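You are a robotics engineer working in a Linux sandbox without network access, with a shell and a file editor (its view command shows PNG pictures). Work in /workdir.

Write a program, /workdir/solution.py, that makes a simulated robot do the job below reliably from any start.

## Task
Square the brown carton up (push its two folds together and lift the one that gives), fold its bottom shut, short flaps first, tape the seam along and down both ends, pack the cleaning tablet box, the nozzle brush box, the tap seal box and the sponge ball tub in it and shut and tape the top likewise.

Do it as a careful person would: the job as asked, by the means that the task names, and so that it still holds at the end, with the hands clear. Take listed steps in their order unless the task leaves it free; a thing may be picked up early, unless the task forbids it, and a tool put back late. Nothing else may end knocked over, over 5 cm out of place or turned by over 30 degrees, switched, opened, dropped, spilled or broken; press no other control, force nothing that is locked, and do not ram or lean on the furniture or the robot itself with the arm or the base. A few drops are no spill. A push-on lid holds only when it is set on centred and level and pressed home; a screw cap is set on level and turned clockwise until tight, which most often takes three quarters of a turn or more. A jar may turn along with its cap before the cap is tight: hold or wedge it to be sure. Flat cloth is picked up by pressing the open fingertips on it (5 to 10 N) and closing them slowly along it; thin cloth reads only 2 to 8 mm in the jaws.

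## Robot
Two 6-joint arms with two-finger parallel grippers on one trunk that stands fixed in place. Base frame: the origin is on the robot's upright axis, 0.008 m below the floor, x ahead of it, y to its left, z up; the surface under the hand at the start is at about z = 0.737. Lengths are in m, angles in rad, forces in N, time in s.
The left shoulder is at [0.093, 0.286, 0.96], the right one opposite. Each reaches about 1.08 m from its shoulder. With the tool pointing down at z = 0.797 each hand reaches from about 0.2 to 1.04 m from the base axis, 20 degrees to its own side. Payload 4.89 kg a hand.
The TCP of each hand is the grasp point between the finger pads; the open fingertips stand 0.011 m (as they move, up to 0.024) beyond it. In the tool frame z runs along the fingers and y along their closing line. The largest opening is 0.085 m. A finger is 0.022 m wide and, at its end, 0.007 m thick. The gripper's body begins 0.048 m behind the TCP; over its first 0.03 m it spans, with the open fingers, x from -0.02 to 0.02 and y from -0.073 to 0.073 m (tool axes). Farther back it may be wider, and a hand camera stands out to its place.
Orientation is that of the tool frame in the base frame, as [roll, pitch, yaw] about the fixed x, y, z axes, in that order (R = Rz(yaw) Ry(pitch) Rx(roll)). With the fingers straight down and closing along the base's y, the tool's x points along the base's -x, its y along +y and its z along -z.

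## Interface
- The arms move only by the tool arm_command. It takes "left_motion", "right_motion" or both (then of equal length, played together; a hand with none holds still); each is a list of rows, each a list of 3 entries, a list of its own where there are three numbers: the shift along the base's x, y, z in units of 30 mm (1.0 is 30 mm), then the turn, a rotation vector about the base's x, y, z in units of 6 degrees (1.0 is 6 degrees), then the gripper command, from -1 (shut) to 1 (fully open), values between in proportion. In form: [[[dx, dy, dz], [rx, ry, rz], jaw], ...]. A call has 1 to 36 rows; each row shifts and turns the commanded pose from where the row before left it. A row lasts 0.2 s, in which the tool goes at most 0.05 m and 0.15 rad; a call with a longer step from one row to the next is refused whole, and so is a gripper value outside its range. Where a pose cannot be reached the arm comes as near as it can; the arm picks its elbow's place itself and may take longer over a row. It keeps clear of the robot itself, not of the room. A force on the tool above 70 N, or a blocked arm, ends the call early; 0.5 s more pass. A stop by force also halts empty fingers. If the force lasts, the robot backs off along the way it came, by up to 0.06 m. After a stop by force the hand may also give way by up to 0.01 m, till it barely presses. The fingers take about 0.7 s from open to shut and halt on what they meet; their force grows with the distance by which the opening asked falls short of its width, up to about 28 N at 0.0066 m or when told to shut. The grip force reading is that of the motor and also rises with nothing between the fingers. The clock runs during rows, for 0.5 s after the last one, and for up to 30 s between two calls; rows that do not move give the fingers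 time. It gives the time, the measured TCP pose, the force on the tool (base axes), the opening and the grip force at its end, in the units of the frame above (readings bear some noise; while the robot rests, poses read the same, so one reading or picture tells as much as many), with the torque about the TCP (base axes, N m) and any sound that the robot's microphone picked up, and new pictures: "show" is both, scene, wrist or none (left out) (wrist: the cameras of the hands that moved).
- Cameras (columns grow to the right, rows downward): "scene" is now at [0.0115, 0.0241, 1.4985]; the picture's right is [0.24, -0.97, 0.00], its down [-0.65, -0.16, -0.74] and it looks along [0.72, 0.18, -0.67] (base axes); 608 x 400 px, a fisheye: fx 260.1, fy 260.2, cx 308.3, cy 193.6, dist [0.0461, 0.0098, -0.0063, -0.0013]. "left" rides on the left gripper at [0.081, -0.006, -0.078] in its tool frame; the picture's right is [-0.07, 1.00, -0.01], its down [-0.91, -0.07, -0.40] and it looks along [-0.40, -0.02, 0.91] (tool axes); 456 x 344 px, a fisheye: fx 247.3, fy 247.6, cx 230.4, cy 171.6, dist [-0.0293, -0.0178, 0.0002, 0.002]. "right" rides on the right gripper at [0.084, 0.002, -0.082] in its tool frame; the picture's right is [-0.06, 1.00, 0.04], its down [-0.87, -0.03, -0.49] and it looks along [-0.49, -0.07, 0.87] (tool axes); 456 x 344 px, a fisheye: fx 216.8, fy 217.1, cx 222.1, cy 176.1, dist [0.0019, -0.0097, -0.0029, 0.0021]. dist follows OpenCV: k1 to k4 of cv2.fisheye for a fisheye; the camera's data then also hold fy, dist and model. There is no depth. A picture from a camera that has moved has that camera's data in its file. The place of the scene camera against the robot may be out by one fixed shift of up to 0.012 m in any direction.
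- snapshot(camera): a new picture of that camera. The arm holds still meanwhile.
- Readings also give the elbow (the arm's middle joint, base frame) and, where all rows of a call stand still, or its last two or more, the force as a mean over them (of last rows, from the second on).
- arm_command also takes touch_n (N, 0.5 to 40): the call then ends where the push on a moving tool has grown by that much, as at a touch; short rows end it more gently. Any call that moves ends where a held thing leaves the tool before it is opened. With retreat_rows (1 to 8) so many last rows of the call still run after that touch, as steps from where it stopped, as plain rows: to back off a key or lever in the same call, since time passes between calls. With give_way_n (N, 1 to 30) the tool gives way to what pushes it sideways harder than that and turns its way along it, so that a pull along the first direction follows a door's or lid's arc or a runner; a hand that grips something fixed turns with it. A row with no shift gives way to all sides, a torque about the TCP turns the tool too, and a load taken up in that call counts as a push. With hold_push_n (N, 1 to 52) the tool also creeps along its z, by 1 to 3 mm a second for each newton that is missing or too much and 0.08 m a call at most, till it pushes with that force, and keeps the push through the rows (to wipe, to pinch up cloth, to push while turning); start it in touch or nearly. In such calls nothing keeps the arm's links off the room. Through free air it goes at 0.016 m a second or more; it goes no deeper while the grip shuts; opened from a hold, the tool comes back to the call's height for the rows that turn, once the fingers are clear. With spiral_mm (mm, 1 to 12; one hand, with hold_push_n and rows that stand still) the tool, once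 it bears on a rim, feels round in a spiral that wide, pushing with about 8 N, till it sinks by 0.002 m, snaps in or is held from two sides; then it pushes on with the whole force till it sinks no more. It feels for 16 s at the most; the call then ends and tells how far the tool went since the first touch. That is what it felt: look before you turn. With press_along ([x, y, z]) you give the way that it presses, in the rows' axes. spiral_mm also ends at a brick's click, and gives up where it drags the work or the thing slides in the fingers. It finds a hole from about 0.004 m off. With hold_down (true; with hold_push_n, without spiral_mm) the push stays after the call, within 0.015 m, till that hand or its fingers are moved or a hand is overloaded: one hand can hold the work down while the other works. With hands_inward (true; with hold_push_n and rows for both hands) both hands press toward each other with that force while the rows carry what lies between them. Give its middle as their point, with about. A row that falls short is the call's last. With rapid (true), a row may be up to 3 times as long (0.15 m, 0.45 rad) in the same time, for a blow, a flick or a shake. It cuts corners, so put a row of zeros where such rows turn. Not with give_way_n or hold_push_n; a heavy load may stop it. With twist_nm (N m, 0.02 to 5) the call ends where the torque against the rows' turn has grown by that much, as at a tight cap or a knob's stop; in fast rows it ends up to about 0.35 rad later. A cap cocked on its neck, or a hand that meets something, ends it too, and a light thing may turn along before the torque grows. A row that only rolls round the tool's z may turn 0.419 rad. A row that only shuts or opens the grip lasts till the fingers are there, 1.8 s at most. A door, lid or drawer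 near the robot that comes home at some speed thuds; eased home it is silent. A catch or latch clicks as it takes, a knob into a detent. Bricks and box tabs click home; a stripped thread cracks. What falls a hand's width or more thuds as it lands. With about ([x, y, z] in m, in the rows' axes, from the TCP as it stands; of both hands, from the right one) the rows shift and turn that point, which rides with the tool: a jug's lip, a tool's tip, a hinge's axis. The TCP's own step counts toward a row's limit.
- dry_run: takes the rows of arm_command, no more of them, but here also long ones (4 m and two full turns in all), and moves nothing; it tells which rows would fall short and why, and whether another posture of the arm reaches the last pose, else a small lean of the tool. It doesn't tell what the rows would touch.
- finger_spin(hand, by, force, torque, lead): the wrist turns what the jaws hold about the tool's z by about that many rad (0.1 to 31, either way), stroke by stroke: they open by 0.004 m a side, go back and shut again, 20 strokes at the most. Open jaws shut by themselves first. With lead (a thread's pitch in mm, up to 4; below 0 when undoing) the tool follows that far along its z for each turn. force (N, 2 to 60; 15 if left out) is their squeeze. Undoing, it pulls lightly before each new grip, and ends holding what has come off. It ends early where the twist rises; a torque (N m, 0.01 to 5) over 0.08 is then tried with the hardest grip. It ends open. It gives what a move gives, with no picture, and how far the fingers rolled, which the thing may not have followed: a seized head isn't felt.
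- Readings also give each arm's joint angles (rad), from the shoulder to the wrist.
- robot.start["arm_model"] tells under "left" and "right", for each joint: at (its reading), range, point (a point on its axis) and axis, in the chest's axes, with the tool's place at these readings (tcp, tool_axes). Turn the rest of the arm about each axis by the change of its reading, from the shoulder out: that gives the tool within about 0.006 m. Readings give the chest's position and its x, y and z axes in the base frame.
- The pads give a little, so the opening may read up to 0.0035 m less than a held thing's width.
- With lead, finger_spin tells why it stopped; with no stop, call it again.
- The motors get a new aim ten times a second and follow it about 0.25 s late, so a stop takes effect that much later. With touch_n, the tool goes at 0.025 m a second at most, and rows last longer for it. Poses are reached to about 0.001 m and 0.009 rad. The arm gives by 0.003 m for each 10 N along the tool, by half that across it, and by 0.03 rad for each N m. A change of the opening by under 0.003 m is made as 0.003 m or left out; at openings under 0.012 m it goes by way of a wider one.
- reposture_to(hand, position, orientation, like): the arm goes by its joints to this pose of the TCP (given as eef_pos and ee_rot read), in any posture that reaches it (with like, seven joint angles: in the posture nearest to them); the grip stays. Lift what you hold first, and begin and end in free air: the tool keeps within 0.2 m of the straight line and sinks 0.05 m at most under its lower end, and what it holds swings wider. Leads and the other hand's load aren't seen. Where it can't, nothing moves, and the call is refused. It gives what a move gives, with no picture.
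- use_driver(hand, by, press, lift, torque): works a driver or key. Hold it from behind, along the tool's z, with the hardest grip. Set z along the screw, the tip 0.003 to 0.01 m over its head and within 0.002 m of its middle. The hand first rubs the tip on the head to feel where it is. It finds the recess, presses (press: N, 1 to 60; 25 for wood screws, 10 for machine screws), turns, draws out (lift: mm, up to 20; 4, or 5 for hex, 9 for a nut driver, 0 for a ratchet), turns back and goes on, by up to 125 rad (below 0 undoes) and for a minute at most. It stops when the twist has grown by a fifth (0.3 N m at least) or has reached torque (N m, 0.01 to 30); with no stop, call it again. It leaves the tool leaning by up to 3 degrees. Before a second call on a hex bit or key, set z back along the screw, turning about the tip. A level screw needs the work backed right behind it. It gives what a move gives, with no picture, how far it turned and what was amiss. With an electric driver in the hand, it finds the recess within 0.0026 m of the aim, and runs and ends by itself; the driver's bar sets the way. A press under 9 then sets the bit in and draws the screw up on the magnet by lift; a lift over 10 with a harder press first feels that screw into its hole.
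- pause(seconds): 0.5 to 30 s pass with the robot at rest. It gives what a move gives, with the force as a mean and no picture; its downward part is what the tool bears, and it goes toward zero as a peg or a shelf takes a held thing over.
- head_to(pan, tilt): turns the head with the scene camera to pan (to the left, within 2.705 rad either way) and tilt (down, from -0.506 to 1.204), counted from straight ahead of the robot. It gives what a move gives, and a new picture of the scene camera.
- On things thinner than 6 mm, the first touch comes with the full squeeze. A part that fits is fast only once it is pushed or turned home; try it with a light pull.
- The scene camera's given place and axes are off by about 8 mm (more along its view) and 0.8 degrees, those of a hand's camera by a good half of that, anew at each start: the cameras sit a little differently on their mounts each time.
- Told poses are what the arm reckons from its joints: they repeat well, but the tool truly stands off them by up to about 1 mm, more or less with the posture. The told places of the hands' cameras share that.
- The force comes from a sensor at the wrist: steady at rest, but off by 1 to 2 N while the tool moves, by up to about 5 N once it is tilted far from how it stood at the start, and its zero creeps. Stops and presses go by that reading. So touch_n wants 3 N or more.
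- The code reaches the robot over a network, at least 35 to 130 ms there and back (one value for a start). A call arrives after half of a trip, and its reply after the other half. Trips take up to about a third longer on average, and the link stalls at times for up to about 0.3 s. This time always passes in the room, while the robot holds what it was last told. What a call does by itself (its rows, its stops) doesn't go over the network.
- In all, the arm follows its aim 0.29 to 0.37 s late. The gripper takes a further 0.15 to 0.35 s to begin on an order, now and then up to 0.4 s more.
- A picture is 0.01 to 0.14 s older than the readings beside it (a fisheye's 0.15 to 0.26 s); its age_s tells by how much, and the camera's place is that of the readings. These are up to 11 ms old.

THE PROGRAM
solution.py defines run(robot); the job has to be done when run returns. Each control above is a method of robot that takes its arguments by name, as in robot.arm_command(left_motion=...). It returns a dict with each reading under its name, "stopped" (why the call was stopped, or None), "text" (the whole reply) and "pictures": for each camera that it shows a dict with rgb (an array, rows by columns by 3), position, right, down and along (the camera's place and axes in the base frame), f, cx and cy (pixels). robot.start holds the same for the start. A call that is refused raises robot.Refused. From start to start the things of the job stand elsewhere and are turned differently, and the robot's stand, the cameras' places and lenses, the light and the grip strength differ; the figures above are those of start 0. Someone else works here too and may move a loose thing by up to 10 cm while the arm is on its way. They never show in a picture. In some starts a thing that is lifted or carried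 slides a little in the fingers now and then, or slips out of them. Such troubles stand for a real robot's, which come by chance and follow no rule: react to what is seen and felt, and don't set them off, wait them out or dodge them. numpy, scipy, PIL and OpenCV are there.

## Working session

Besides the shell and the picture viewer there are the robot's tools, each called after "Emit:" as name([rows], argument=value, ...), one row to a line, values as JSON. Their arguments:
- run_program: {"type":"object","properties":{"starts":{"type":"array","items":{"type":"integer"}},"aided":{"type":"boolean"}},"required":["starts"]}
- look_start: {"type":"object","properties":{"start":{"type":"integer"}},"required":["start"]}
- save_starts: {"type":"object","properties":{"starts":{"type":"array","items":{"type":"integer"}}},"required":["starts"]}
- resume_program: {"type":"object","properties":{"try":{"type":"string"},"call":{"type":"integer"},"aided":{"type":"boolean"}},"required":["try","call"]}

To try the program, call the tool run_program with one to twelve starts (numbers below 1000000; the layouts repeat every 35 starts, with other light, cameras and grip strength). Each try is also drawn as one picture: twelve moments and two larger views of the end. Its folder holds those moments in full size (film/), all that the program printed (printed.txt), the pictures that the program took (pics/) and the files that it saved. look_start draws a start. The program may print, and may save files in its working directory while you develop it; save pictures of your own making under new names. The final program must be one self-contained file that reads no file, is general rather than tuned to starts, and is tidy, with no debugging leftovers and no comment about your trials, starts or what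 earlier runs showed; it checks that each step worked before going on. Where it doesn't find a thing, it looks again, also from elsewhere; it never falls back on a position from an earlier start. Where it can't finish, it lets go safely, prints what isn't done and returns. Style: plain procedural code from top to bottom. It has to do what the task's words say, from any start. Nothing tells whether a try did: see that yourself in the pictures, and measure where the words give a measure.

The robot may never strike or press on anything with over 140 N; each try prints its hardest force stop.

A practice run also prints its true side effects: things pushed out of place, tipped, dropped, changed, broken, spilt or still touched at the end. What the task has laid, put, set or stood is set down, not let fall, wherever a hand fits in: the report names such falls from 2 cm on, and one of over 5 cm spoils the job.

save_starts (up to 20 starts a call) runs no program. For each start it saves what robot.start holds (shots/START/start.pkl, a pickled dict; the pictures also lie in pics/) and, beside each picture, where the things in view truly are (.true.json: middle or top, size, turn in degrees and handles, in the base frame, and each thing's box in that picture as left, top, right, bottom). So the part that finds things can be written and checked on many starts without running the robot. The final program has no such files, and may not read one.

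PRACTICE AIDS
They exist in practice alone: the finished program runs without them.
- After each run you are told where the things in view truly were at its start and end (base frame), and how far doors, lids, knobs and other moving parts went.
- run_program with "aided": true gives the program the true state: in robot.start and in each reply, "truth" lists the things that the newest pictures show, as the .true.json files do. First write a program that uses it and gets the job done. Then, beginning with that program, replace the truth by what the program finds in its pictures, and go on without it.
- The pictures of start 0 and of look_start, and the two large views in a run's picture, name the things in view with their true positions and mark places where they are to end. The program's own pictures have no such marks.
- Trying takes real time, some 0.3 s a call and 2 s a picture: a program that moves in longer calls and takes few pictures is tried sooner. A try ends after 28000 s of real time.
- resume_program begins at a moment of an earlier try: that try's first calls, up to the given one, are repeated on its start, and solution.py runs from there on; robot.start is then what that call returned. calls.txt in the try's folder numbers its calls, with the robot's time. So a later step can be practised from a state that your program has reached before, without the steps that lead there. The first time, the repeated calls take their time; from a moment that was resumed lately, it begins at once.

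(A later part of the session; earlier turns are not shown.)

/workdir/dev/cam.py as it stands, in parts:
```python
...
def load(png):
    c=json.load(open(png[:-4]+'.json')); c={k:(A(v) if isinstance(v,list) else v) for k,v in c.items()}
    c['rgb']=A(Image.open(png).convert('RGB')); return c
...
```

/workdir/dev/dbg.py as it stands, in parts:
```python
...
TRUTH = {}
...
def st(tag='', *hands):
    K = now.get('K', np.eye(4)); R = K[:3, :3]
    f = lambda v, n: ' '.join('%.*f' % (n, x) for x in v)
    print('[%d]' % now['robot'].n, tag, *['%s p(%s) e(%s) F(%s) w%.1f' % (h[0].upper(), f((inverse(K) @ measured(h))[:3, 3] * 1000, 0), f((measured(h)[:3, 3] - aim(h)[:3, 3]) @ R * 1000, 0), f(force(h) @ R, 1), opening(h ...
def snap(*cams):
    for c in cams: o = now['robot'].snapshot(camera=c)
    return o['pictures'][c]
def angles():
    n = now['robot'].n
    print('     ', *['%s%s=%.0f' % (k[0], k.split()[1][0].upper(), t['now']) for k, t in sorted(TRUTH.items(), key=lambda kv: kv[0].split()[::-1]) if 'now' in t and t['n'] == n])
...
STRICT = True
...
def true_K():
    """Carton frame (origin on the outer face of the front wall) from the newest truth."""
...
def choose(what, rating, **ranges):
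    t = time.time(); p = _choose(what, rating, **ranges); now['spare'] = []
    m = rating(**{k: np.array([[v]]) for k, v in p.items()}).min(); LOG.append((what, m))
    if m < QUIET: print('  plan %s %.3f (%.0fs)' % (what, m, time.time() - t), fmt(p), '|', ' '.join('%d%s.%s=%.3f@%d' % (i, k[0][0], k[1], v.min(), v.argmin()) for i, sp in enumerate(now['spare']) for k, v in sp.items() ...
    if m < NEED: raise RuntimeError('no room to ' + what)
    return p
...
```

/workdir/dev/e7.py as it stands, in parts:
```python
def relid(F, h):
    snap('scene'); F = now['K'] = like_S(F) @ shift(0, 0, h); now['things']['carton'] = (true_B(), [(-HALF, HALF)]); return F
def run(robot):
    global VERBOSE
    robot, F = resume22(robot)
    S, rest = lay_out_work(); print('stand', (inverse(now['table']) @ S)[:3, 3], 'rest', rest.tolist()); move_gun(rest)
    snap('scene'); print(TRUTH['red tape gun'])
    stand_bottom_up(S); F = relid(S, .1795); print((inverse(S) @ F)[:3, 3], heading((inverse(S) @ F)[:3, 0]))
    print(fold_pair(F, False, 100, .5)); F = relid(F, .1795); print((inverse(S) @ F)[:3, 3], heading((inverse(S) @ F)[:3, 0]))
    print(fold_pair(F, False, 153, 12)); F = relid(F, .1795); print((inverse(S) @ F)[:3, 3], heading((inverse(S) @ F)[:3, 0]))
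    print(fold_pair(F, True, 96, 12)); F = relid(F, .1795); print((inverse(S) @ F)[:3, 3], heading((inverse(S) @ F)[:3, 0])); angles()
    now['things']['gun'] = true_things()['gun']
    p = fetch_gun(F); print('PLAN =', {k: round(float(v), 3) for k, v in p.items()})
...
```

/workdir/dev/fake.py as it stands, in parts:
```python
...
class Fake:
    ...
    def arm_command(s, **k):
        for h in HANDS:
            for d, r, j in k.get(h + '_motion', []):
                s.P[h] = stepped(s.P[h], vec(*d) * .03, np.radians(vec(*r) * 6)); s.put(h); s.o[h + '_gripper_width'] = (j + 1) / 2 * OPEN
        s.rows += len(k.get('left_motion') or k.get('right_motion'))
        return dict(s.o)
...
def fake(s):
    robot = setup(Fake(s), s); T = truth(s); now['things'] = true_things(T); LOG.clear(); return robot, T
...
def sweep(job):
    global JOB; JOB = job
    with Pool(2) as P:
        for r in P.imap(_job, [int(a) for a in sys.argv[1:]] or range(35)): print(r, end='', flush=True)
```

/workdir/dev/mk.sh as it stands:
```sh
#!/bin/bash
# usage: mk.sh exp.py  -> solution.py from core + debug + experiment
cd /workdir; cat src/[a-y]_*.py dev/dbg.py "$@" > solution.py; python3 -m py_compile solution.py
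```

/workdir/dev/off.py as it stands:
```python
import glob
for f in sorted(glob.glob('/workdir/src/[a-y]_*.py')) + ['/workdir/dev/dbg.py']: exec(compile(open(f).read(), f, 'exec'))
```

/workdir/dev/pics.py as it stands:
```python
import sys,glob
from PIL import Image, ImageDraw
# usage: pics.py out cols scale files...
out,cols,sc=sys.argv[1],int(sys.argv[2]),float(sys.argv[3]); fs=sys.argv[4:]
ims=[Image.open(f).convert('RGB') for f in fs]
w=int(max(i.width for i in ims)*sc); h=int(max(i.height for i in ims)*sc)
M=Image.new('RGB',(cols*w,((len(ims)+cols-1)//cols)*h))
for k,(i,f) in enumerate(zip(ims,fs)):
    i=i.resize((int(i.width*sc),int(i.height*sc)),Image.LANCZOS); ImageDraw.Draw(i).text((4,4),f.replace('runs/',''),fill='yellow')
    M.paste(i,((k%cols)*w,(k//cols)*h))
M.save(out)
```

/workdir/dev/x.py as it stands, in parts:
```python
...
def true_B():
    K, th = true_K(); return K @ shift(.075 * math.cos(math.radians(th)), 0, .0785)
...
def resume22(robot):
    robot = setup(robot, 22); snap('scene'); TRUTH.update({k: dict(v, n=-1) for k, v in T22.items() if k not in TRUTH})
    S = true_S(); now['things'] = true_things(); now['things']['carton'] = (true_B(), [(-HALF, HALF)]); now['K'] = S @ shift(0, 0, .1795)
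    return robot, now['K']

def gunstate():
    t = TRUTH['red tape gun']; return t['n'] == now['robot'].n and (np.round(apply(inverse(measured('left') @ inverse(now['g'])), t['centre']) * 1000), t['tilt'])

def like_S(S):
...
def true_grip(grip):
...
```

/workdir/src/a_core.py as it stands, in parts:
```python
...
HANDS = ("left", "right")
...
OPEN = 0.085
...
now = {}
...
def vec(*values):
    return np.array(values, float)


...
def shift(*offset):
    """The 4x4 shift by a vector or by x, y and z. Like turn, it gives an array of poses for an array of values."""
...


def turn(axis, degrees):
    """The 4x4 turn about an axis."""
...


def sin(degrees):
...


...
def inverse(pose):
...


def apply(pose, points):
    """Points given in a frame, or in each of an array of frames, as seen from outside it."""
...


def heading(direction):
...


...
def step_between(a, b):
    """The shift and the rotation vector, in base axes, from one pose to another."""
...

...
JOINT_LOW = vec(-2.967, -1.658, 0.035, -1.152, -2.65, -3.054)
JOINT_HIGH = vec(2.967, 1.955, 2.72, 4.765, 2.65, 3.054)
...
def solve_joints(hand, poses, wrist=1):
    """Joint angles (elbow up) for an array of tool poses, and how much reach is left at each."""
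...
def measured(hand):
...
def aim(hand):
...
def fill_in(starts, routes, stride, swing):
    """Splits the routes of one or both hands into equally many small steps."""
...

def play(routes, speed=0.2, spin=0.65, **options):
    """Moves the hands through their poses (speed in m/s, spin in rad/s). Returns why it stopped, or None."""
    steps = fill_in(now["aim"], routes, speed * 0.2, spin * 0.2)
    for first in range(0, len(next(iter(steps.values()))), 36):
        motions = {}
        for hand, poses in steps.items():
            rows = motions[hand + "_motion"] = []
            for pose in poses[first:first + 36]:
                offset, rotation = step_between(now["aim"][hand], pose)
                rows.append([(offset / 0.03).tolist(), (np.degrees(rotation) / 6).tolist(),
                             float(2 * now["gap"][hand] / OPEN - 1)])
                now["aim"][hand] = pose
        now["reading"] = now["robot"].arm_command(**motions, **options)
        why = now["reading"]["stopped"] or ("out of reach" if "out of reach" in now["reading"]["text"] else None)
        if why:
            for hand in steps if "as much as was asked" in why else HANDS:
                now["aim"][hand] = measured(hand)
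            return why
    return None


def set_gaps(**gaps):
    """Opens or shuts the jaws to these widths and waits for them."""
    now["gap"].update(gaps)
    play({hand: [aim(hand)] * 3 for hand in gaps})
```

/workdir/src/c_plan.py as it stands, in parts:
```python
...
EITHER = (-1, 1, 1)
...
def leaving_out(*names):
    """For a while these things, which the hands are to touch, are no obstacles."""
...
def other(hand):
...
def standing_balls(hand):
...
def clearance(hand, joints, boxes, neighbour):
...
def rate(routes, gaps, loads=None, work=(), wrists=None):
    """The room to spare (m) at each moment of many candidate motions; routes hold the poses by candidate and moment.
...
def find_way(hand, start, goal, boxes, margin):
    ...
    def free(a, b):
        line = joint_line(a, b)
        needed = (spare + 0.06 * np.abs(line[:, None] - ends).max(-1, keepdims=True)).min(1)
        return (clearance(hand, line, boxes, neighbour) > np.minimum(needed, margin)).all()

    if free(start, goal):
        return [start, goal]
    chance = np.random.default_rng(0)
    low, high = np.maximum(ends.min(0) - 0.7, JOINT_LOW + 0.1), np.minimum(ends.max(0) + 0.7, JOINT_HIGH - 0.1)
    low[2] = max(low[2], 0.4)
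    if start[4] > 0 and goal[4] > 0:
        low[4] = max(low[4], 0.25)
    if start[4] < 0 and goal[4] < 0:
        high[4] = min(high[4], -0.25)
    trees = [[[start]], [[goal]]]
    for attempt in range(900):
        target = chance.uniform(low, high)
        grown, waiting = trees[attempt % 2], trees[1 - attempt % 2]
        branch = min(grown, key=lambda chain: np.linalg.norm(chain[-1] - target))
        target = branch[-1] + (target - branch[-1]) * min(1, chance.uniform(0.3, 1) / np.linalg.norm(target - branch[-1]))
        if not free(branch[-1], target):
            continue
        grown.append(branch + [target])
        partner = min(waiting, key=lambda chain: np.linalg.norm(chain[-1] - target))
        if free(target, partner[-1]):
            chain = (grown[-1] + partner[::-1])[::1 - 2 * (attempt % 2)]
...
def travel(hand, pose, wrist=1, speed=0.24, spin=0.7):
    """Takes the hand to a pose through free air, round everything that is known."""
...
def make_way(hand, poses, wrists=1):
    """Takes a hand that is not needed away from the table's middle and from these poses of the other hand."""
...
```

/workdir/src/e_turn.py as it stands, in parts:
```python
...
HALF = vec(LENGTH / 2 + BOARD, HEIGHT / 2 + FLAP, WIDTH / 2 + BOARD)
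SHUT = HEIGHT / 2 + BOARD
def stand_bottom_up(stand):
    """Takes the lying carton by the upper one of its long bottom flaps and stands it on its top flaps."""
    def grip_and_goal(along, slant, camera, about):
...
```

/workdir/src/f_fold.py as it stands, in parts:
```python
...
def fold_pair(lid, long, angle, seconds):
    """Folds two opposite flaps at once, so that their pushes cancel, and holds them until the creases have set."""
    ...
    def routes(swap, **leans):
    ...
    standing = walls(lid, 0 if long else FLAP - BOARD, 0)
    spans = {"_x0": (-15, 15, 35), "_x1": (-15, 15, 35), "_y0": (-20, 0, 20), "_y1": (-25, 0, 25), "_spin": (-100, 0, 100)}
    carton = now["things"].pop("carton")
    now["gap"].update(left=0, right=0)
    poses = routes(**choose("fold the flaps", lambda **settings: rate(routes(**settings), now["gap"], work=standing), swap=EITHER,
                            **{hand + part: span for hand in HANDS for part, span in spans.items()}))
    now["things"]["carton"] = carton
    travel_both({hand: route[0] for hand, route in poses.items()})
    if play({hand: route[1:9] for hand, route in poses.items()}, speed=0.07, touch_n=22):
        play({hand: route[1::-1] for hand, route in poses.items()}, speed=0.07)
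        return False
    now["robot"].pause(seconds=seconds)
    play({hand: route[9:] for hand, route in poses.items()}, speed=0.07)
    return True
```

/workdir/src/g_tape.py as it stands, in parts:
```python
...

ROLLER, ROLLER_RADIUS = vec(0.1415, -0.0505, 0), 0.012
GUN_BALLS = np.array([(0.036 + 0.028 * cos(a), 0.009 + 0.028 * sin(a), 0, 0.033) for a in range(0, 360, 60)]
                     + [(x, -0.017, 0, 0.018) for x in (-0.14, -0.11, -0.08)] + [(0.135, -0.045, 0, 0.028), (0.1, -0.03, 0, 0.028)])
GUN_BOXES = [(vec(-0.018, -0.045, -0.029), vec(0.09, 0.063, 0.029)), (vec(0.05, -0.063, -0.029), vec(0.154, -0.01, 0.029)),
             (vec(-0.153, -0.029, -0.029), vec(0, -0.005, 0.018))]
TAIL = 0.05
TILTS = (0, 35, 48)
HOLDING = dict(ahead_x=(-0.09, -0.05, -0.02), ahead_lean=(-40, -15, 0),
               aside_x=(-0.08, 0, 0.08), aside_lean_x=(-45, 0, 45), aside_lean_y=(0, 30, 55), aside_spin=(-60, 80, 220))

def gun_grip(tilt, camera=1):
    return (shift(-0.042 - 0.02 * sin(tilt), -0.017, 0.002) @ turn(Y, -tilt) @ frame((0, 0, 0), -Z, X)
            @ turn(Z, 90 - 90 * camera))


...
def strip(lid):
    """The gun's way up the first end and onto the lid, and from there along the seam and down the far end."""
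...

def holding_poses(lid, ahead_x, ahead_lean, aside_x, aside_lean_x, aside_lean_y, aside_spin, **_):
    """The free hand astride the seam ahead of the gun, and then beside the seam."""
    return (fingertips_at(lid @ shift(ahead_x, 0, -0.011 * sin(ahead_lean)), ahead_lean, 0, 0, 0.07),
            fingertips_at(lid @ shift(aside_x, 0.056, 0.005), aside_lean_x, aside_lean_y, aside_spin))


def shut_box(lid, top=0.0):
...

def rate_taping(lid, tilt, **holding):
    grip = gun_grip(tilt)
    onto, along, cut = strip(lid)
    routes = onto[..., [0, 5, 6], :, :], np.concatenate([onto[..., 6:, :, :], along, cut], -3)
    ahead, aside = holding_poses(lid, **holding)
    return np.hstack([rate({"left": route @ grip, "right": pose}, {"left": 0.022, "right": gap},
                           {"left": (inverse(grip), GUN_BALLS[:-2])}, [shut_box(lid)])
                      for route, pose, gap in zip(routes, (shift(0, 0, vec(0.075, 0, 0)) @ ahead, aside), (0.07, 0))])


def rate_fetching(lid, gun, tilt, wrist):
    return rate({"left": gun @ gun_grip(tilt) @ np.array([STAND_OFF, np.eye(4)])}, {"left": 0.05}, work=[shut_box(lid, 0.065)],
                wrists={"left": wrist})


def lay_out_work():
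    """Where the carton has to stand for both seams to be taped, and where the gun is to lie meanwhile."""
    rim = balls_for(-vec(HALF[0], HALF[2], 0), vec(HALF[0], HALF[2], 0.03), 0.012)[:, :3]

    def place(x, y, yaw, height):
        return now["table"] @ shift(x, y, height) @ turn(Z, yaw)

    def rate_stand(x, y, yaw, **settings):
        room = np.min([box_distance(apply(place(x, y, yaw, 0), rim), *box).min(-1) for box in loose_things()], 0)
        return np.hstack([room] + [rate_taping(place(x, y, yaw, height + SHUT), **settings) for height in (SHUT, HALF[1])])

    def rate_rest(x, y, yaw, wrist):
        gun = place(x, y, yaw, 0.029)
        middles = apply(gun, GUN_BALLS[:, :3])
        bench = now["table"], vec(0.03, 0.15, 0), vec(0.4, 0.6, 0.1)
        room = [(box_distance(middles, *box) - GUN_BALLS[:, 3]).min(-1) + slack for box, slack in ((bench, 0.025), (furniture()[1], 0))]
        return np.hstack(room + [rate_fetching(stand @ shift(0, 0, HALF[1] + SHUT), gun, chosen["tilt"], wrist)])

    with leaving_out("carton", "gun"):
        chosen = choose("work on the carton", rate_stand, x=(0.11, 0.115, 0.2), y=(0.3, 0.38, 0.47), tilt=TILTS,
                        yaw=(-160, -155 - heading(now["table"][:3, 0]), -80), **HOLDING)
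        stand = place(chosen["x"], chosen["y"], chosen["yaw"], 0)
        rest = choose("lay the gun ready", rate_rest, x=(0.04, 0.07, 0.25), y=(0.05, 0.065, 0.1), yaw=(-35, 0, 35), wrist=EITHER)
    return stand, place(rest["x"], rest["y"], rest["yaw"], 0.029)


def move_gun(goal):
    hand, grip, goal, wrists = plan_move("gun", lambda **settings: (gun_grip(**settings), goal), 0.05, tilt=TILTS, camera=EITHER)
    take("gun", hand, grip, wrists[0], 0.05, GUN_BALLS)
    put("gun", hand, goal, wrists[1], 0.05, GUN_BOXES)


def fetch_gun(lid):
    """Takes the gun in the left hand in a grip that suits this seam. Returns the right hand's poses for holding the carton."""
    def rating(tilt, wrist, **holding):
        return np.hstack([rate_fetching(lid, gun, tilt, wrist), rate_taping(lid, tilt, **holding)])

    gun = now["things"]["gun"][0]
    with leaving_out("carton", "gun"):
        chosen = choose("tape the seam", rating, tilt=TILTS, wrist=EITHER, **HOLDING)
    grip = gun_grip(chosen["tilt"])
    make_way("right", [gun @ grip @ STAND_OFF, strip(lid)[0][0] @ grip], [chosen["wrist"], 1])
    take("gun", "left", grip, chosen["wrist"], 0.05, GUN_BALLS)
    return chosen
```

```bash
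cd /workdir && cat > src/d_carry.py <<'E'


# ---------------------------------------------------------------- carrying

STAND_OFF = shift(0, 0, -0.06)
STRAIGHT_UP = np.array([0.05 * Z])


def balls_for(low, high, radius):
    """A grid of balls that fills a box."""
    steps = [np.linspace(a + radius * 0.7, b - radius * 0.7, math.ceil((b - a) / radius / 2.6) + (b - a < 2.6 * radius))
             for a, b in zip(low, high)]
    middles = np.stack(np.meshgrid(*steps), -1).reshape(-1, 3)
    return np.column_stack([middles, np.full(len(middles), radius)])


def plan_move(name, grip_and_goal, gap, **ranges):
    """The hand, the grip, the goal and the two wrist postures that leave most room for moving a thing."""
    start = now["things"][name][0]

    def rating(side, first, last, **settings):
        grip, goal = grip_and_goal(**settings)
        left, right = (np.hstack([rate({hand: place @ grip @ np.array([STAND_OFF, np.eye(4)])}, {hand: gap}, wrists={hand: wrist})
                                  for place, wrist in ((start, first), (goal, last))]) for hand in HANDS)
        return np.minimum(np.where(side < 0, left, right), np.where(first == last, 1, 0.034))

    with leaving_out(name):
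        chosen = choose(f"move the {name}", rating, side=EITHER, first=EITHER, last=EITHER, **ranges)
    hand, wrists = HANDS[int(chosen.pop("side") > 0)], (chosen.pop("first"), chosen.pop("last"))
    grip, goal = grip_and_goal(**chosen)
    make_way(other(hand), [start @ grip @ STAND_OFF, goal @ grip @ STAND_OFF], wrists)
    return hand, grip, goal, wrists


def take(name, hand, grip, wrist, gap, balls, rise=STRAIGHT_UP):
    pose, boxes = now["things"][name]
    now["gap"][hand] = gap
    travel(hand, pose @ grip @ STAND_OFF, wrist)
    play({hand: [pose @ grip]}, speed=0.08)
    set_gaps(**{hand: 0})
    del now["things"][name]
    now["load"][hand] = inverse(grip), balls
    play({hand: shift(rise) @ pose @ grip}, speed=0.1)


def put(name, hand, goal, wrist, gap, boxes, rise=STRAIGHT_UP):
    pose = goal @ inverse(now["load"][hand][0])
    travel(hand, shift(rise[-1]) @ pose, wrist, speed=0.2, spin=0.6)
    play({hand: [*shift(rise[-2::-1]) @ pose, pose]}, speed=0.05)
    now["load"][hand] = None
    set_gaps(**{hand: gap})
    play({hand: [pose @ STAND_OFF]}, speed=0.08)
    now["things"][name] = goal, boxes
E
python3 - <<'E'
p='/workdir/src/g_tape.py'; s=open(p).read()
s=s.replace('TILTS = (0, 35, 48)\n','HEEL = 44  # With the hand tilted this far, the handle bears on the palm and the gun cannot sag in the jaws.\n')
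s=s.replace('''def gun_grip(tilt, camera=1):
    return (shift(-0.042 - 0.02 * sin(tilt), -0.017, 0.002) @''','''def gun_grip(tilt=HEEL, camera=1):
    return (shift(-0.042 - 0.02 * sin(tilt), -0.0175, 0) @''')
s=s.replace('''def rate_taping(lid, tilt, **holding):
    grip = gun_grip(tilt)
''','''def rate_taping(lid, grip, **holding):
''')
s=s.replace("def rate_fetching(lid, gun, tilt, wrist):","def rate_fetching(lid, gun, wrist):").replace("gun @ gun_grip(tilt) @ np","gun @ gun_grip() @ np")
s=s.replace("rate_taping(place(x, y, yaw, height + SHUT), **settings)","rate_taping(place(x, y, yaw, height + SHUT), gun_grip(), **settings)")
s=s.replace('gun, chosen["tilt"], wrist)])','gun, wrist)])').replace(", tilt=TILTS,\n",",\n")
s=s[:s.index("def move_gun(goal)")]+'''def move_gun(goal):
    """Moves the gun in any grip. In a steep one it may sag, so the hand rises and sinks in an arc about its nose."""
    start = now["things"]["gun"][0]
    hand, grip, goal, wrists = plan_move("gun", lambda **settings: (gun_grip(**settings), goal), 0.05,
                                         tilt=(0, HEEL, HEEL), camera=EITHER)
    sag = np.linspace(0, HEEL - math.degrees(math.asin(grip[0, 2])), 4)
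    arm = grip[:3, 3] - GUN_NOSE
    rise = apply(turn(Y, sag[[1, 2, 3, 3]]), arm) - arm + np.outer([0.003, 0.003, 0.003, 0.04], Z)
    sagged = apply(shift(grip[:3, 3]) @ turn(Y, sag[-1]) @ shift(-grip[:3, 3]), GUN_BALLS[:, :3])
    take("gun", hand, grip, wrists[0], 0.05, np.vstack([GUN_BALLS, np.c_[sagged, GUN_BALLS[:, 3]]]), rise @ start[:3, :3].T)
    put("gun", hand, goal, wrists[1], 0.05, GUN_BOXES, rise @ goal[:3, :3].T)


def tape_seam(lid):
    """The right hand holds the flaps shut while the left one draws the tape up one end, along the seam and down the other."""
    rest, grip = now["things"]["gun"][0], gun_grip()
    onto, along, cut = strip(lid)
    with leaving_out("carton", "gun"):
        wrist = choose("take the gun", lambda wrist: rate_fetching(lid, rest @ shift(0 * wrist, 0, 0), wrist), wrist=EITHER)["wrist"]
    make_way("right", [rest @ grip @ STAND_OFF, onto[0] @ grip], [wrist, 1])
    take("gun", "left", grip, wrist, 0.05, GUN_BALLS)
    travel("left", onto[0] @ grip)
    grip = see_gun_in_hand(grip)
    now["load"]["left"] = inverse(grip), GUN_BALLS
    with leaving_out("carton"):
        ahead, aside = holding_poses(lid, **choose("tape the seam", lambda **holding: rate_taping(lid, grip, **holding), **HOLDING))
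    now["gap"]["right"] = 0.07
    now["things"]["carton"] = lid, [shut_box(lid, 0.05)[1:]]
    travel("right", shift(0, 0, 0.075) @ ahead)
    play({"right": [shift(0, 0, -0.009) @ ahead]}, speed=0.05)
    play({"left": onto @ grip}, speed=0.05)
    now["things"]["carton"] = lid, [shut_box(lid)[1:]]
    play({"right": [shift(0, 0, 0.03) @ ahead]}, speed=0.05)
    now["gap"]["right"] = 0
    travel("right", shift(0, 0, 0.03) @ aside)
    play({"right": [shift(0, 0, -0.008) @ aside]}, speed=0.05)
    play({"left": along @ grip}, speed=0.05)
    play({"left": cut @ grip}, speed=0.05, spin=0.25)
    play({"right": [shift(0, 0, 0.04) @ aside]}, speed=0.08)
    make_way("right", [rest @ grip @ STAND_OFF, cut[-1] @ grip], [wrist, 1])
    put("gun", "left", rest, wrist, 0.05, GUN_BOXES)
'''
s=s.replace("ROLLER, ROLLER_RADIUS = vec(0.1415, -0.0505, 0), 0.012","ROLLER, GUN_NOSE = vec(0.1415, -0.0505, 0), vec(0.15, -0.0175, -0.029)")
s=s.replace("aside_spin, **_):","aside_spin):")
open(p,'w').write(s)
p='/workdir/src/a_core.py'; s=open(p).read()
s=s[:s.index("def play(routes")]+'''def play(routes, speed=0.2, spin=0.65, **options):
    """Moves the hands through their poses (speed in m/s, spin in rad/s). Returns why it stopped, or None."""
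    steps = fill_in(now["aim"], routes, speed * 0.2, spin * 0.2)
    first = 0
    while first < len(next(iter(steps.values()))):
        motions = {}
        for hand, poses in steps.items():
            rows = motions[hand + "_motion"] = []
            for pose in poses[first:first + 36]:
                offset, rotation = step_between(now["aim"][hand], pose)
                rows.append([(offset / 0.03).tolist(), (np.degrees(rotation) / 6).tolist(),
                             float(2 * now["gap"][hand] / OPEN - 1)])
                now["aim"][hand] = pose
        now["reading"] = now["robot"].arm_command(**motions, **options)
        why = now["reading"]["stopped"] or ("out of reach" if "out of reach" in now["reading"]["text"] else None)
        if why:
            for hand in steps if "as much as was asked" in why else HANDS:
                now["aim"][hand] = measured(hand)
            if "left the tool" not in why or any(now["load"][hand] for hand in steps):
                return why
            hand = next(iter(steps))
            first += np.abs(np.array(steps[hand][first:first + 36]) - aim(hand)).sum((1, 2)).argmin()
            return play({hand: poses[first:] for hand, poses in steps.items()}, speed, spin, **options)
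        first += 36
    return None


def set_gaps(**gaps):
    """Opens or shuts the jaws to these widths and waits for them."""
    now["gap"].update(gaps)
    play({hand: [aim(hand)] * 3 for hand in gaps})
'''
open(p,'w').write(s)
E
cat > dev/e8.py <<'E'
def see_gun_in_hand(grip):
    snap('left'); now['g'] = true_grip(grip); return now['g']
_play2 = play
def play(routes, *a, **kw):
    if 'g' in now and list(routes) == ['left'] and kw.get('speed') == .05 and now['load']['left'] and len(routes['left']) > 1:
        P = routes['left']; F = now['K']
        for part in {7: ([0, 1], [2, 3, 4, 5, 6]), 8: ([0, 1, 2, 3], [4, 5, 6], [7]), 2: ([0], [1])}[len(P)]:
            _play2({'left': P[part]}, *a, **kw); snap('scene'); st('', 'left')
            print('      gun', gunstate(), 'box', np.round((inverse(F) @ true_B())[:3, 3] * 1000), [TRUTH[k + ' bottom flap']['now'] for k in ('front', 'back')])
        return
    return _play2(routes, *a, **kw)
def run(robot):
    robot, F = resume22(robot); snap('left', 'right'); now['things']['gun'] = shift(.334, -.33, .757) @ turn(Z, -53), GUN_BOXES
    if F[0, 0] > 0: F = now['K'] = F @ turn(Z, 180)
    tape_seam(F); make_way('left', [aim('right')]); snap('scene'); angles()
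E
dev/mk.sh dev/x.py dev/e8.py; sed -n 54,66p runs/048_start22/calls.txt
```

```text
54 192.7 s snapshot
55 196.0 s arm_command
56 196.1 s snapshot
57 203.4 s arm_command
58 209.1 s arm_command
59 216.7 s arm_command
60 219.6 s arm_command
61 219.7 s snapshot
62 227.2 s arm_command
63 235.2 s arm_command
64 240.8 s arm_command
65 242.3 s arm_command
66 244.2 s arm_command
```

Emit:
resume_program(try="048_start22", call=61, aided=true)

```text
start 22: the program crashed; ended at 256 s after 12 calls; force stops 0; side effects: parcel gun is still touched; picture: runs/053_start22/film.png
truly, at the start (base frame, m): brown carton middle [0.558, -0.098, 0.73], turned -117.0 degrees; cleaning tablet box middle [0.842, 0.036, 0.745], turned 64.0 degrees; brown carton inside top [0.518, -0.078, 0.807], turned -117.0 degrees; nozzle brush box middle [0.618, 0.096, 0.742], turned 154.0 degrees; tap seal box middle [0.765, 0.122, 0.742], turned 70.0 degrees; sponge ball tub middle [0.654, 0.258, 0.745], turned -111.0 degrees; brown carton back top flap middle [0.569, -0.272, 0.739], turned to 0.0 degrees (shut 90.0, open 0.0); brown carton front top flap middle [0.637, -0.138, 0.73], turned to 0.0 degrees (shut 90.0, open 0.0); brown carton left top flap middle [0.65, -0.105, 0.737], turned to 0.0 degrees (shut 90.0, open 0.0); brown carton back wall middle [0.49, -0.232, 0.739], turned to 178.0 degrees (shut 90.0, open 0.0); brown carton left wall middle [0.574, -0.067, 0.737], turned to 2.0 degrees (shut 90.0, open 0.0); brown carton back bottom flap middle [0.411, -0.192, 0.739], turned to 0.0 degrees (shut 90.0, open 0.0); brown carton front bottom flap middle [0.479, -0.058, 0.73], turned to 0.0 degrees (shut 90.0, open 0.0); brown carton left bottom flap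 middle [0.498, -0.028, 0.737], turned to 0.0 degrees (shut 90.0, open 0.0); carton leaflet middle [0.908, -0.309, 0.861], turned -123.0 degrees; red tape gun middle [0.48, -0.425, 0.757], turned -30.0 degrees
truly, at the end (base frame, m): brown carton middle [0.504, -0.085, 0.855], turned 174.0 degrees; cleaning tablet box middle [0.842, 0.036, 0.745], turned 64.0 degrees; brown carton inside top [0.496, -0.161, 0.899], turned 174.0 degrees; nozzle brush box middle [0.618, 0.096, 0.742], turned 154.0 degrees; tap seal box middle [0.765, 0.122, 0.742], turned 70.0 degrees; sponge ball tub middle [0.654, 0.258, 0.745], turned -111.0 degrees; red tape gun middle [0.294, -0.139, 0.998], turned -13.0 degrees; brown carton right bottom flap middle [0.419, -0.155, 0.901], turned to 90.3 degrees (shut 90.0, open 0.0); brown carton right wall middle [0.382, -0.149, 0.855], turned to 87.7 degrees (shut 90.0, open 0.0); brown carton back bottom flap middle [0.485, -0.212, 0.934], turned to 40.6 degrees (shut 90.0, open 0.0); brown carton front bottom flap middle [0.501, -0.112, 0.932], turned to 45.4 degrees (shut 90.0, open 0.0); brown carton back wall middle [0.482, -0.237, 0.855], turned to 92.3 degrees (shut 90.0, open 0.0); brown carton right top flap middle [0.382, -0.149, 0.77], turned to 0.0 degrees (shut 90.0, open 0.0); brown carton left bottom flap middle [0.566, -0.167, 0.902], turned to 89.7 degrees (shut 90.0, open 0.0); brown carton front top flap middle [0.503, -0.086, 0.766], turned to 2.0 degrees (shut 90.0, open 0.0); brown carton left top flap middle [0.604, -0.173, 0.77], turned to -0.0 degrees (shut 90.0, open 0.0)
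truly, parts that move: brown carton back top flap turns from 90 (shut) to 0 (open) degrees: 0 at the start, 0 to 1.2 on the way, 1.1 at the end; brown carton front top flap turns from 90 (shut) to 0 (open) degrees: 0 at the start, 0 to 2 on the way, 2 at the end; brown carton left top flap turns from 90 (shut) to 0 (open) degrees: 0 at the start, 0 to 0 on the way, -0 at the end; brown carton back wall turns from 90 (shut) to 0 (open) degrees: 178 at the start, 87.7 to 178 on the way, 92.3 at the end; brown carton left wall turns from 90 (shut) to 0 (open) degrees: 2 at the start, 2 to 92.3 on the way, 87.7 at the end; brown carton back bottom flap turns from 90 (shut) to 0 (open) degrees: 0 at the start, -2.7 to 80.6 on the way, 40.6 at the end; brown carton front bottom flap turns from 90 (shut) to 0 (open) degrees: 0 at the start, 0 to 88.3 on the way, 45.4 at the end; brown carton left bottom flap turns from 90 (shut) to 0 (open) degrees: 0 at the start, 0 to 148.1 on the way, 89.7 at the end
  plan take the gun 0.011 (0s) wrist=1 | 0l.room=0.011@1
  [7] model: ['left body 0.011']
  [8] model: ['left body 0.011']
in hand [0.0008 0.001  0.0012] -0.18957345651895152 90
  plan tape the seam -0.020 (1s) ahead=-0.05 ahead=-15 aside=0.00 aside=0.00 aside=30 aside=80 | 1l.reach=-0.020@7
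Traceback (most recent call last):
  File "solution.py", line 1043, in run
    tape_seam(F); make_way('left', [aim('right')]); snap('scene'); angles()
    ~~~~~~~~~^^^
  File "solution.py", line 853, in tape_seam
    ahead, aside = holding_poses(lid, **choose("tape the seam", lambda **holding: rate_taping(lid, grip, **holding), **HOLDING))
                                        ~~~~~~^^^^^^^^^^^^^^^^^^^^^^^^^^^^^^^^^^^^^^^^^^^^^^^^^^^^^^^^^^^^^^^^^^^^^^^^^^^^^^^^^
  File "solution.py", line 966, in choose
    if m < NEED: raise RuntimeError('no room to ' + what)
                 ^^^^^^^^^^^^^^^^^^^^^^^^^^^^^^^^^^^^^^^^
RuntimeError: no room to tape the seam
```

```bash
cd /workdir && python3 - <<'E'
p='/workdir/src/f_fold.py'; s=open(p).read()
s=s.replace('''    if play({hand: route[1:9] for hand, route in poses.items()}, speed=0.07, touch_n=22):
        play({hand: route[1::-1] for hand, route in poses.items()}, speed=0.07)
        return False
''','''    if play({hand: route[1:6] for hand, route in poses.items()}, speed=0.07, touch_n=22):
        play({hand: route[1::-1] for hand, route in poses.items()}, speed=0.07)
        return False
    play({hand: route[6:9] for hand, route in poses.items()}, speed=0.07)
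''')
open(p,'w').write(s)
p='/workdir/dev/e8.py'; s=open(p).read()
s=s[:s.index('def run(')]+'''def relid(F, h):
    snap('scene'); F = now['K'] = like_S(F) @ shift(0, 0, h); now['things']['carton'] = (true_B(), [(-HALF, HALF)]); return F
def run(robot):
    robot, F = resume22(robot)
    S, rest = lay_out_work(); print('stand', (inverse(now['table']) @ S)[:3, 3], heading(S[:3, 0]), 'rest', rest[:3, 3], heading(rest[:3, 0])); move_gun(rest)
    def rel(F): F = relid(F, .1795); print((inverse(S) @ F)[:2, 3], round(heading((inverse(S) @ F)[:3, 0]), 1), true_K()[1]); return F
    stand_bottom_up(S); F = rel(S)
    fold_pair(F, False, 100, .5); F = rel(F)
    fold_pair(F, False, 153, 12); F = rel(F)
    fold_pair(F, True, 92, 12); F = rel(F)
    tape_seam(F); make_way('left', [aim('right')]); snap('scene'); angles()
'''
open(p,'w').write(s)
E
dev/mk.sh dev/x.py dev/e8.py
```

```text
(no output)
```

Emit:
resume_program(try="029_start22", call=14, aided=true)

```text
start 22: the program crashed; ended at 112 s after 18 calls; force stops 0; side effects: parcel back bottom is still touched; picture: runs/054_start22/film.png
truly, at the start (base frame, m): brown carton middle [0.558, -0.098, 0.73], turned -117.0 degrees; cleaning tablet box middle [0.842, 0.036, 0.745], turned 64.0 degrees; brown carton inside top [0.518, -0.078, 0.807], turned -117.0 degrees; nozzle brush box middle [0.618, 0.096, 0.742], turned 154.0 degrees; tap seal box middle [0.765, 0.122, 0.742], turned 70.0 degrees; sponge ball tub middle [0.654, 0.258, 0.745], turned -111.0 degrees; brown carton back top flap middle [0.569, -0.272, 0.739], turned to 0.0 degrees (shut 90.0, open 0.0); brown carton front top flap middle [0.637, -0.138, 0.73], turned to 0.0 degrees (shut 90.0, open 0.0); brown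 carton left top flap middle [0.65, -0.105, 0.737], turned to 0.0 degrees (shut 90.0, open 0.0); brown carton back wall middle [0.49, -0.232, 0.739], turned to 178.0 degrees (shut 90.0, open 0.0); brown carton left wall middle [0.574, -0.067, 0.737], turned to 2.0 degrees (shut 90.0, open 0.0); brown carton back bottom flap middle [0.411, -0.192, 0.739], turned to 0.0 degrees (shut 90.0, open 0.0); brown carton front bottom flap middle [0.479, -0.058, 0.73], turned to 0.0 degrees (shut 90.0, open 0.0); brown carton left bottom flap middle [0.498, -0.028, 0.737], turned to 0.0 degrees (shut 90.0, open 0.0); carton leaflet middle [0.908, -0.309, 0.861], turned -123.0 degrees; red tape gun middle [0.48, -0.425, 0.757], turned -30.0 degrees
truly, at the end (base frame, m): brown carton middle [0.536, -0.169, 0.778], turned -117.0 degrees; cleaning tablet box middle [0.842, 0.036, 0.745], turned 64.0 degrees; brown carton inside top [0.498, -0.149, 0.856], turned -117.0 degrees; nozzle brush box middle [0.618, 0.096, 0.742], turned 154.0 degrees; tap seal box middle [0.765, 0.122, 0.742], turned 70.0 degrees; sponge ball tub middle [0.654, 0.258, 0.745], turned -111.0 degrees; brown carton back bottom flap middle [0.461, -0.129, 0.933], turned to 1.3 degrees (shut 90.0, open 0.0); brown carton back wall middle [0.54, -0.169, 0.932], turned to 89.8 degrees (shut 90.0, open 0.0); brown carton right bottom flap middle [0.412, -0.231, 0.858], turned to -0.0 degrees (shut 90.0, open 0.0); brown carton left bottom flap middle [0.513, -0.031, 0.857], turned to 0.0 degrees (shut 90.0, open 0.0); brown carton front bottom flap middle [0.457, -0.129, 0.781], turned to 0.0 degrees (shut 90.0, open 0.0); brown carton right wall middle [0.488, -0.269, 0.856], turned to 90.2 degrees (shut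 90.0, open 0.0); brown carton left wall middle [0.589, -0.069, 0.855], turned to 90.2 degrees (shut 90.0, open 0.0); brown carton back top flap middle [0.62, -0.209, 0.93], turned to 0.0 degrees (shut 90.0, open 0.0); brown carton right top flap middle [0.564, -0.307, 0.853], turned to 0.0 degrees (shut 90.0, open 0.0); brown carton left top flap middle [0.664, -0.107, 0.853], turned to -0.0 degrees (shut 90.0, open 0.0)
truly, parts that move: brown carton back top flap turns from 90 (shut) to 0 (open) degrees: 0 at the start, 0 to 0 on the way, 0 at the end; brown carton front top flap turns from 90 (shut) to 0 (open) degrees: 0 at the start, 0 to 0 on the way, 0 at the end; brown carton left top flap turns from 90 (shut) to 0 (open) degrees: 0 at the start, 0 to 0 on the way, -0 at the end; brown carton back wall turns from 90 (shut) to 0 (open) degrees: 178 at the start, 87.7 to 178 on the way, 89.8 at the end; brown carton left wall turns from 90 (shut) to 0 (open) degrees: 2 at the start, 2 to 92.3 on the way, 90.2 at the end; brown carton back bottom flap turns from 90 (shut) to 0 (open) degrees: 0 at the start, 0 to 1.3 on the way, 1.3 at the end; brown carton front bottom flap turns from 90 (shut) to 0 (open) degrees: 0 at the start, 0 to 0 on the way, 0 at the end; brown carton left bottom flap turns from 90 (shut) to 0 (open) degrees: 0 at the start, 0 to 0 on the way, 0 at the end
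  plan lay the gun ready 0.019 (0s) x=0.12 y=0.08 yaw=-23 wrist=1 | 0l.room=0.019@1 0l.work=0.019@1 0l.joints=0.020@1
stand [0.11 0.3  0.  ] -176.48896312020565 rest [ 0.3848 -0.3718  0.757 ] -53.28542833968414
Traceback (most recent call last):
  File "solution.py", line 1047, in run
    stand_bottom_up(S); F = rel(S)
    ~~~~~~~~~~~~~~~^^^
  File "solution.py", line 688, in stand_bottom_up
    put("carton", hand, goal, wrists[1], 0.03, [(-HALF, HALF)])
    ~~~^^^^^^^^^^^^^^^^^^^^^^^^^^^^^^^^^^^^^^^^^^^^^^^^^^^^^^^^
  File "solution.py", line 661, in put
    travel(hand, shift(rise[-1]) @ pose, wrist, speed=0.2, spin=0.6)
    ~~~~~~^^^^^^^^^^^^^^^^^^^^^^^^^^^^^^^^^^^^^^^^^^^^^^^^^^^^^^^^^^
  File "solution.py", line 565, in travel
    raise RuntimeError(f"the {hand} hand has no free way to where it has to go")
RuntimeError: the right hand has no free way to where it has to go
```

```bash
cd /workdir && cat > dev/t8.py <<'E'
exec(open('/workdir/dev/fake.py').read())
QUIET=.05; STRICT=False
_fw=find_way
def find_way(hand,start,goal,boxes,margin):
    t=time.time(); c=_fw(hand,start,goal,boxes,margin)
    r=clearance(hand,np.array([start,goal]),boxes,standing_balls(other(hand)))
    if c is None or time.time()-t>1: print('  way',hand,margin,c and len(c),'%.1fs'%(time.time()-t),start,goal,r.min(1),r.argmin(1))
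    return c
def job(robot,T,s):
    now['things']['carton']=(shift(.538,-.169,.728+.0785)@turn(Z,-117),[(-HALF,HALF)])
    S,rest=lay_out_work(); move_gun(rest)
    stand_bottom_up(S)
sweep(job)
E
export OMP_NUM_THREADS=1 OPENBLAS_NUM_THREADS=1; time python3 dev/t8.py 22; python3 dev/pics.py dev/v.png 2 1 $(ls runs/054_start22/film/*.png | tail -2)
```

```text
22 40 18 40 40 40 (5s)
  plan work on the carton 0.040 (4s) x=0.11 y=0.30 yaw=-146 ahead=-0.04 ahead=-22 aside=0.06 aside=8 aside=46 aside=40 | 
  plan lay the gun ready 0.019 (0s) x=0.12 y=0.08 yaw=-23 wrist=1 | 0l.room=0.019@1 0l.work=0.019@1 0l.joints=0.020@1
  plan move the gun 0.042 (0s) side=1 first=-1 last=-1 tilt=44 camer=1 | 0l.shoulder=-0.004@0 0l.reach=-0.009@1 0l.joints=0.008@0
  plan make way 0.041 (0s) azimu=10 radiu=0.35 heigh=0.20 | 
  plan move the carton 0.040 (0s) side=1 first=-1 last=-1 camer=-1 about=1 along=0.00 slant=25 | 0l.room=0.026@0 0l.joints=-0.000@0 1l.room=0.036@0 1l.reach=-0.046@0 1l.joints=0.008@0
real	0m5.294s
user	0m4.615s
sys	0m0.667s
```

View /workdir/dev/v.png

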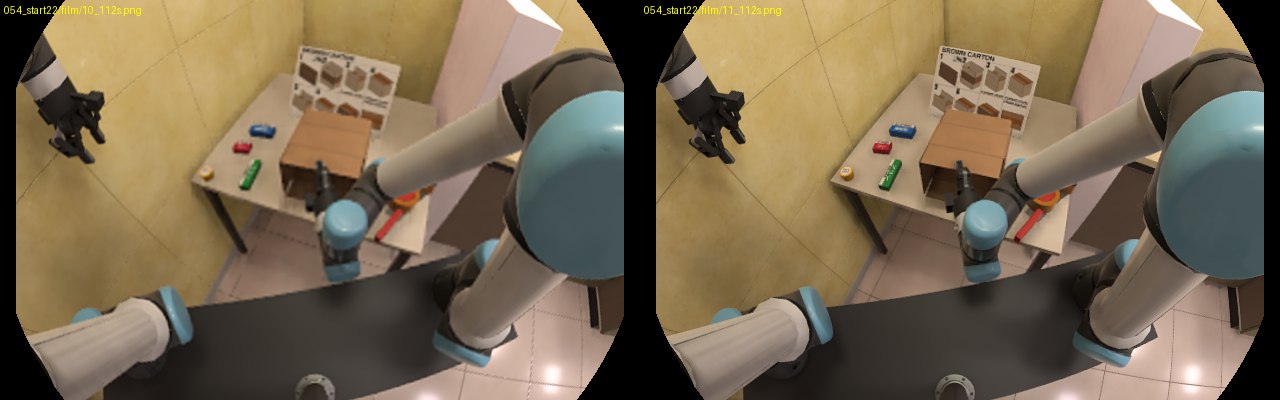

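```bash
cd /workdir && cat >> dev/dbg.py <<'E'
_fw = find_way
def dump(name, **extra):
    pickle.dump((dict({k: v for k, v in now.items() if k not in ('robot', 'spare')}, reading={k: v for k, v in now['reading'].items() if k != 'pictures'}), extra), open(name, 'wb'))
def find_way(hand, start, goal, boxes, margin):
    t = time.time(); c = _fw(hand, start, goal, boxes, margin)
    if c is None or time.time() - t > 3:
        r = clearance(hand, np.array([start, goal]), boxes, standing_balls(other(hand)))
        print('  way', hand, margin, c and len(c), '%.1fs' % (time.time() - t), start.round(2), goal.round(2), r.min(1).round(3), r.argmin(1))
        if c is None: dump('way.pkl', args=(hand, start, goal, boxes, margin))
    return c
E
dev/mk.sh dev/x.py dev/e8.py
```

```text
(no output)
```

Emit:
resume_program(try="029_start22", call=14, aided=true)

```text
start 22: the program crashed; ended at 113 s after 18 calls; force stops 0; side effects: parcel back bottom is still touched; picture: runs/055_start22/film.png
truly, at the start (base frame, m): brown carton middle [0.558, -0.098, 0.73], turned -117.0 degrees; cleaning tablet box middle [0.842, 0.036, 0.745], turned 64.0 degrees; brown carton inside top [0.518, -0.078, 0.807], turned -117.0 degrees; nozzle brush box middle [0.618, 0.096, 0.742], turned 154.0 degrees; tap seal box middle [0.765, 0.122, 0.742], turned 70.0 degrees; sponge ball tub middle [0.654, 0.258, 0.745], turned -111.0 degrees; brown carton back top flap middle [0.569, -0.272, 0.739], turned to 0.0 degrees (shut 90.0, open 0.0); brown carton front top flap middle [0.637, -0.138, 0.73], turned to 0.0 degrees (shut 90.0, open 0.0); brown carton left top flap middle [0.65, -0.105, 0.737], turned to 0.0 degrees (shut 90.0, open 0.0); brown carton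 back wall middle [0.49, -0.232, 0.739], turned to 178.0 degrees (shut 90.0, open 0.0); brown carton left wall middle [0.574, -0.067, 0.737], turned to 2.0 degrees (shut 90.0, open 0.0); brown carton back bottom flap middle [0.411, -0.192, 0.739], turned to 0.0 degrees (shut 90.0, open 0.0); brown carton front bottom flap middle [0.479, -0.058, 0.73], turned to 0.0 degrees (shut 90.0, open 0.0); brown carton left bottom flap middle [0.498, -0.028, 0.737], turned to 0.0 degrees (shut 90.0, open 0.0); carton leaflet middle [0.908, -0.309, 0.861], turned -123.0 degrees; red tape gun middle [0.48, -0.425, 0.757], turned -30.0 degrees
truly, at the end (base frame, m): brown carton middle [0.537, -0.169, 0.778], turned -117.0 degrees; cleaning tablet box middle [0.842, 0.036, 0.745], turned 64.0 degrees; brown carton inside top [0.498, -0.149, 0.856], turned -117.0 degrees; nozzle brush box middle [0.618, 0.096, 0.742], turned 154.0 degrees; tap seal box middle [0.765, 0.122, 0.742], turned 70.0 degrees; sponge ball tub middle [0.654, 0.258, 0.745], turned -111.0 degrees; brown carton back bottom flap middle [0.461, -0.129, 0.933], turned to 1.2 degrees (shut 90.0, open 0.0); brown carton back wall middle [0.54, -0.169, 0.932], turned to 89.7 degrees (shut 90.0, open 0.0); brown carton right bottom flap middle [0.412, -0.231, 0.857], turned to -0.0 degrees (shut 90.0, open 0.0); brown carton left bottom flap middle [0.513, -0.031, 0.857], turned to 0.0 degrees (shut 90.0, open 0.0); brown carton front bottom flap middle [0.457, -0.129, 0.781], turned to 0.0 degrees (shut 90.0, open 0.0); brown carton right wall middle [0.488, -0.269, 0.855], turned to 90.3 degrees (shut 90.0, open 0.0); brown carton left wall middle [0.589, -0.069, 0.855], turned to 90.3 degrees (shut 90.0, open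 0.0); brown carton back top flap middle [0.62, -0.209, 0.93], turned to 0.0 degrees (shut 90.0, open 0.0); brown carton right top flap middle [0.564, -0.307, 0.853], turned to 0.0 degrees (shut 90.0, open 0.0); brown carton left top flap middle [0.665, -0.107, 0.853], turned to -0.0 degrees (shut 90.0, open 0.0)
truly, parts that move: brown carton back top flap turns from 90 (shut) to 0 (open) degrees: 0 at the start, 0 to 0 on the way, 0 at the end; brown carton front top flap turns from 90 (shut) to 0 (open) degrees: 0 at the start, 0 to 0 on the way, 0 at the end; brown carton left top flap turns from 90 (shut) to 0 (open) degrees: 0 at the start, 0 to 0 on the way, -0 at the end; brown carton back wall turns from 90 (shut) to 0 (open) degrees: 178 at the start, 87.7 to 178 on the way, 89.7 at the end; brown carton left wall turns from 90 (shut) to 0 (open) degrees: 2 at the start, 2 to 92.3 on the way, 90.3 at the end; brown carton back bottom flap turns from 90 (shut) to 0 (open) degrees: 0 at the start, 0 to 1.2 on the way, 1.2 at the end; brown carton front bottom flap turns from 90 (shut) to 0 (open) degrees: 0 at the start, 0 to 0 on the way, 0 at the end; brown carton left bottom flap turns from 90 (shut) to 0 (open) degrees: 0 at the start, 0 to 0 on the way, 0 at the end
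  plan lay the gun ready 0.019 (0s) x=0.12 y=0.08 yaw=-23 wrist=1 | 0l.room=0.019@1 0l.work=0.019@1 0l.joints=0.020@1
stand [0.11 0.3  0.  ] -176.48896312020565 rest [ 0.3848 -0.3718  0.757 ] -53.28542833968414
  way right 0.035 None 1.8s [ 0.76  0.26  2.34  1.03 -2.37  1.57] [ 0.34  0.79  0.92  4.44 -1.45  0.26] [0.043 0.042] [85 85]
  way right 0.018 None 1.8s [ 0.76  0.26  2.34  1.03 -2.37  1.57] [ 0.34  0.79  0.92  4.44 -1.45  0.26] [0.043 0.042] [85 85]
Traceback (most recent call last):
  File "solution.py", line 1057, in run
    stand_bottom_up(S); F = rel(S)
    ~~~~~~~~~~~~~~~^^^
  File "solution.py", line 688, in stand_bottom_up
    put("carton", hand, goal, wrists[1], 0.03, [(-HALF, HALF)])
    ~~~^^^^^^^^^^^^^^^^^^^^^^^^^^^^^^^^^^^^^^^^^^^^^^^^^^^^^^^^
  File "solution.py", line 661, in put
    travel(hand, shift(rise[-1]) @ pose, wrist, speed=0.2, spin=0.6)
    ~~~~~~^^^^^^^^^^^^^^^^^^^^^^^^^^^^^^^^^^^^^^^^^^^^^^^^^^^^^^^^^^
  File "solution.py", line 565, in travel
    raise RuntimeError(f"the {hand} hand has no free way to where it has to go")
RuntimeError: the right hand has no free way to where it has to go
```

```bash
cd /workdir && python3 - <<'E'
p='/workdir/src/d_carry.py'; s=open(p).read()
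a=s.index("    def rating(side, first"); b=s.index("    with leaving_out(name)")
s=s[:a]+'''    def rate_hand(hand, wrists, grip, goal):
        routes = [place @ grip @ np.array([STAND_OFF, np.eye(4)]) for place in (start, goal)]
        first, last = (solve_joints(hand, route[:, 0], wrist[:, 0])[0] for route, wrist in zip(routes, wrists))
        return np.hstack([rate({hand: route}, {hand: gap}, wrists={hand: wrist}) for route, wrist in zip(routes, wrists)]
                         + [0.05 - 0.006 * np.linalg.norm(last - first, axis=1, keepdims=True)])

    def rating(side, first, last, **settings):
        return np.where(side < 0, *[rate_hand(hand, (first, last), *grip_and_goal(**settings)) for hand in HANDS])

'''+s[b:]
open(p,'w').write(s)
p='/workdir/src/c_plan.py'; s=open(p).read()
a=s.index("    low, high = np.maximum(ends.min(0)"); b=s.index("        grown, waiting")
s=s[:a]+'''    low, high = JOINT_LOW + 0.1, JOINT_HIGH - 0.1
    low[2] = 0.4
    if start[4] > 0 and goal[4] > 0:
        low[4] = 0.25
    if start[4] < 0 and goal[4] < 0:
        high[4] = -0.25
    trees = [[[start]], [[goal]]]
    for attempt in range(1200):
        spread = 0.6 + attempt / 600
        target = chance.uniform(np.maximum(ends.min(0) - spread, low), np.minimum(ends.max(0) + spread, high))
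'''+s[b:]
open(p,'w').write(s)
E
cat > dev/rw.py <<'E'
exec(open('/workdir/dev/off.py').read())
import sys
n,e=pickle.load(open(sys.argv[1],'rb')); now.update(n); t=time.time(); c=_fw(*e['args']); print(np.array(c),time.time()-t)
E
export OMP_NUM_THREADS=1 OPENBLAS_NUM_THREADS=1; python3 dev/rw.py $(find runs/055_start22 -name way.pkl); dev/mk.sh dev/x.py dev/e8.py
```

```text
[[ 0.764   0.26    2.344   1.031  -2.37    1.573 ]
 [ 0.0212  0.0293  1.8248  2.9558 -0.6663 -0.4366]
 [-0.3743 -0.3504  1.477   3.5393 -0.4293 -0.8059]
 [-0.0152  0.2219  1.198   3.989  -0.9416 -0.274 ]
 [ 0.3439  0.7942  0.919   4.4387 -1.4539  0.2579]] 2.8882501125335693
```

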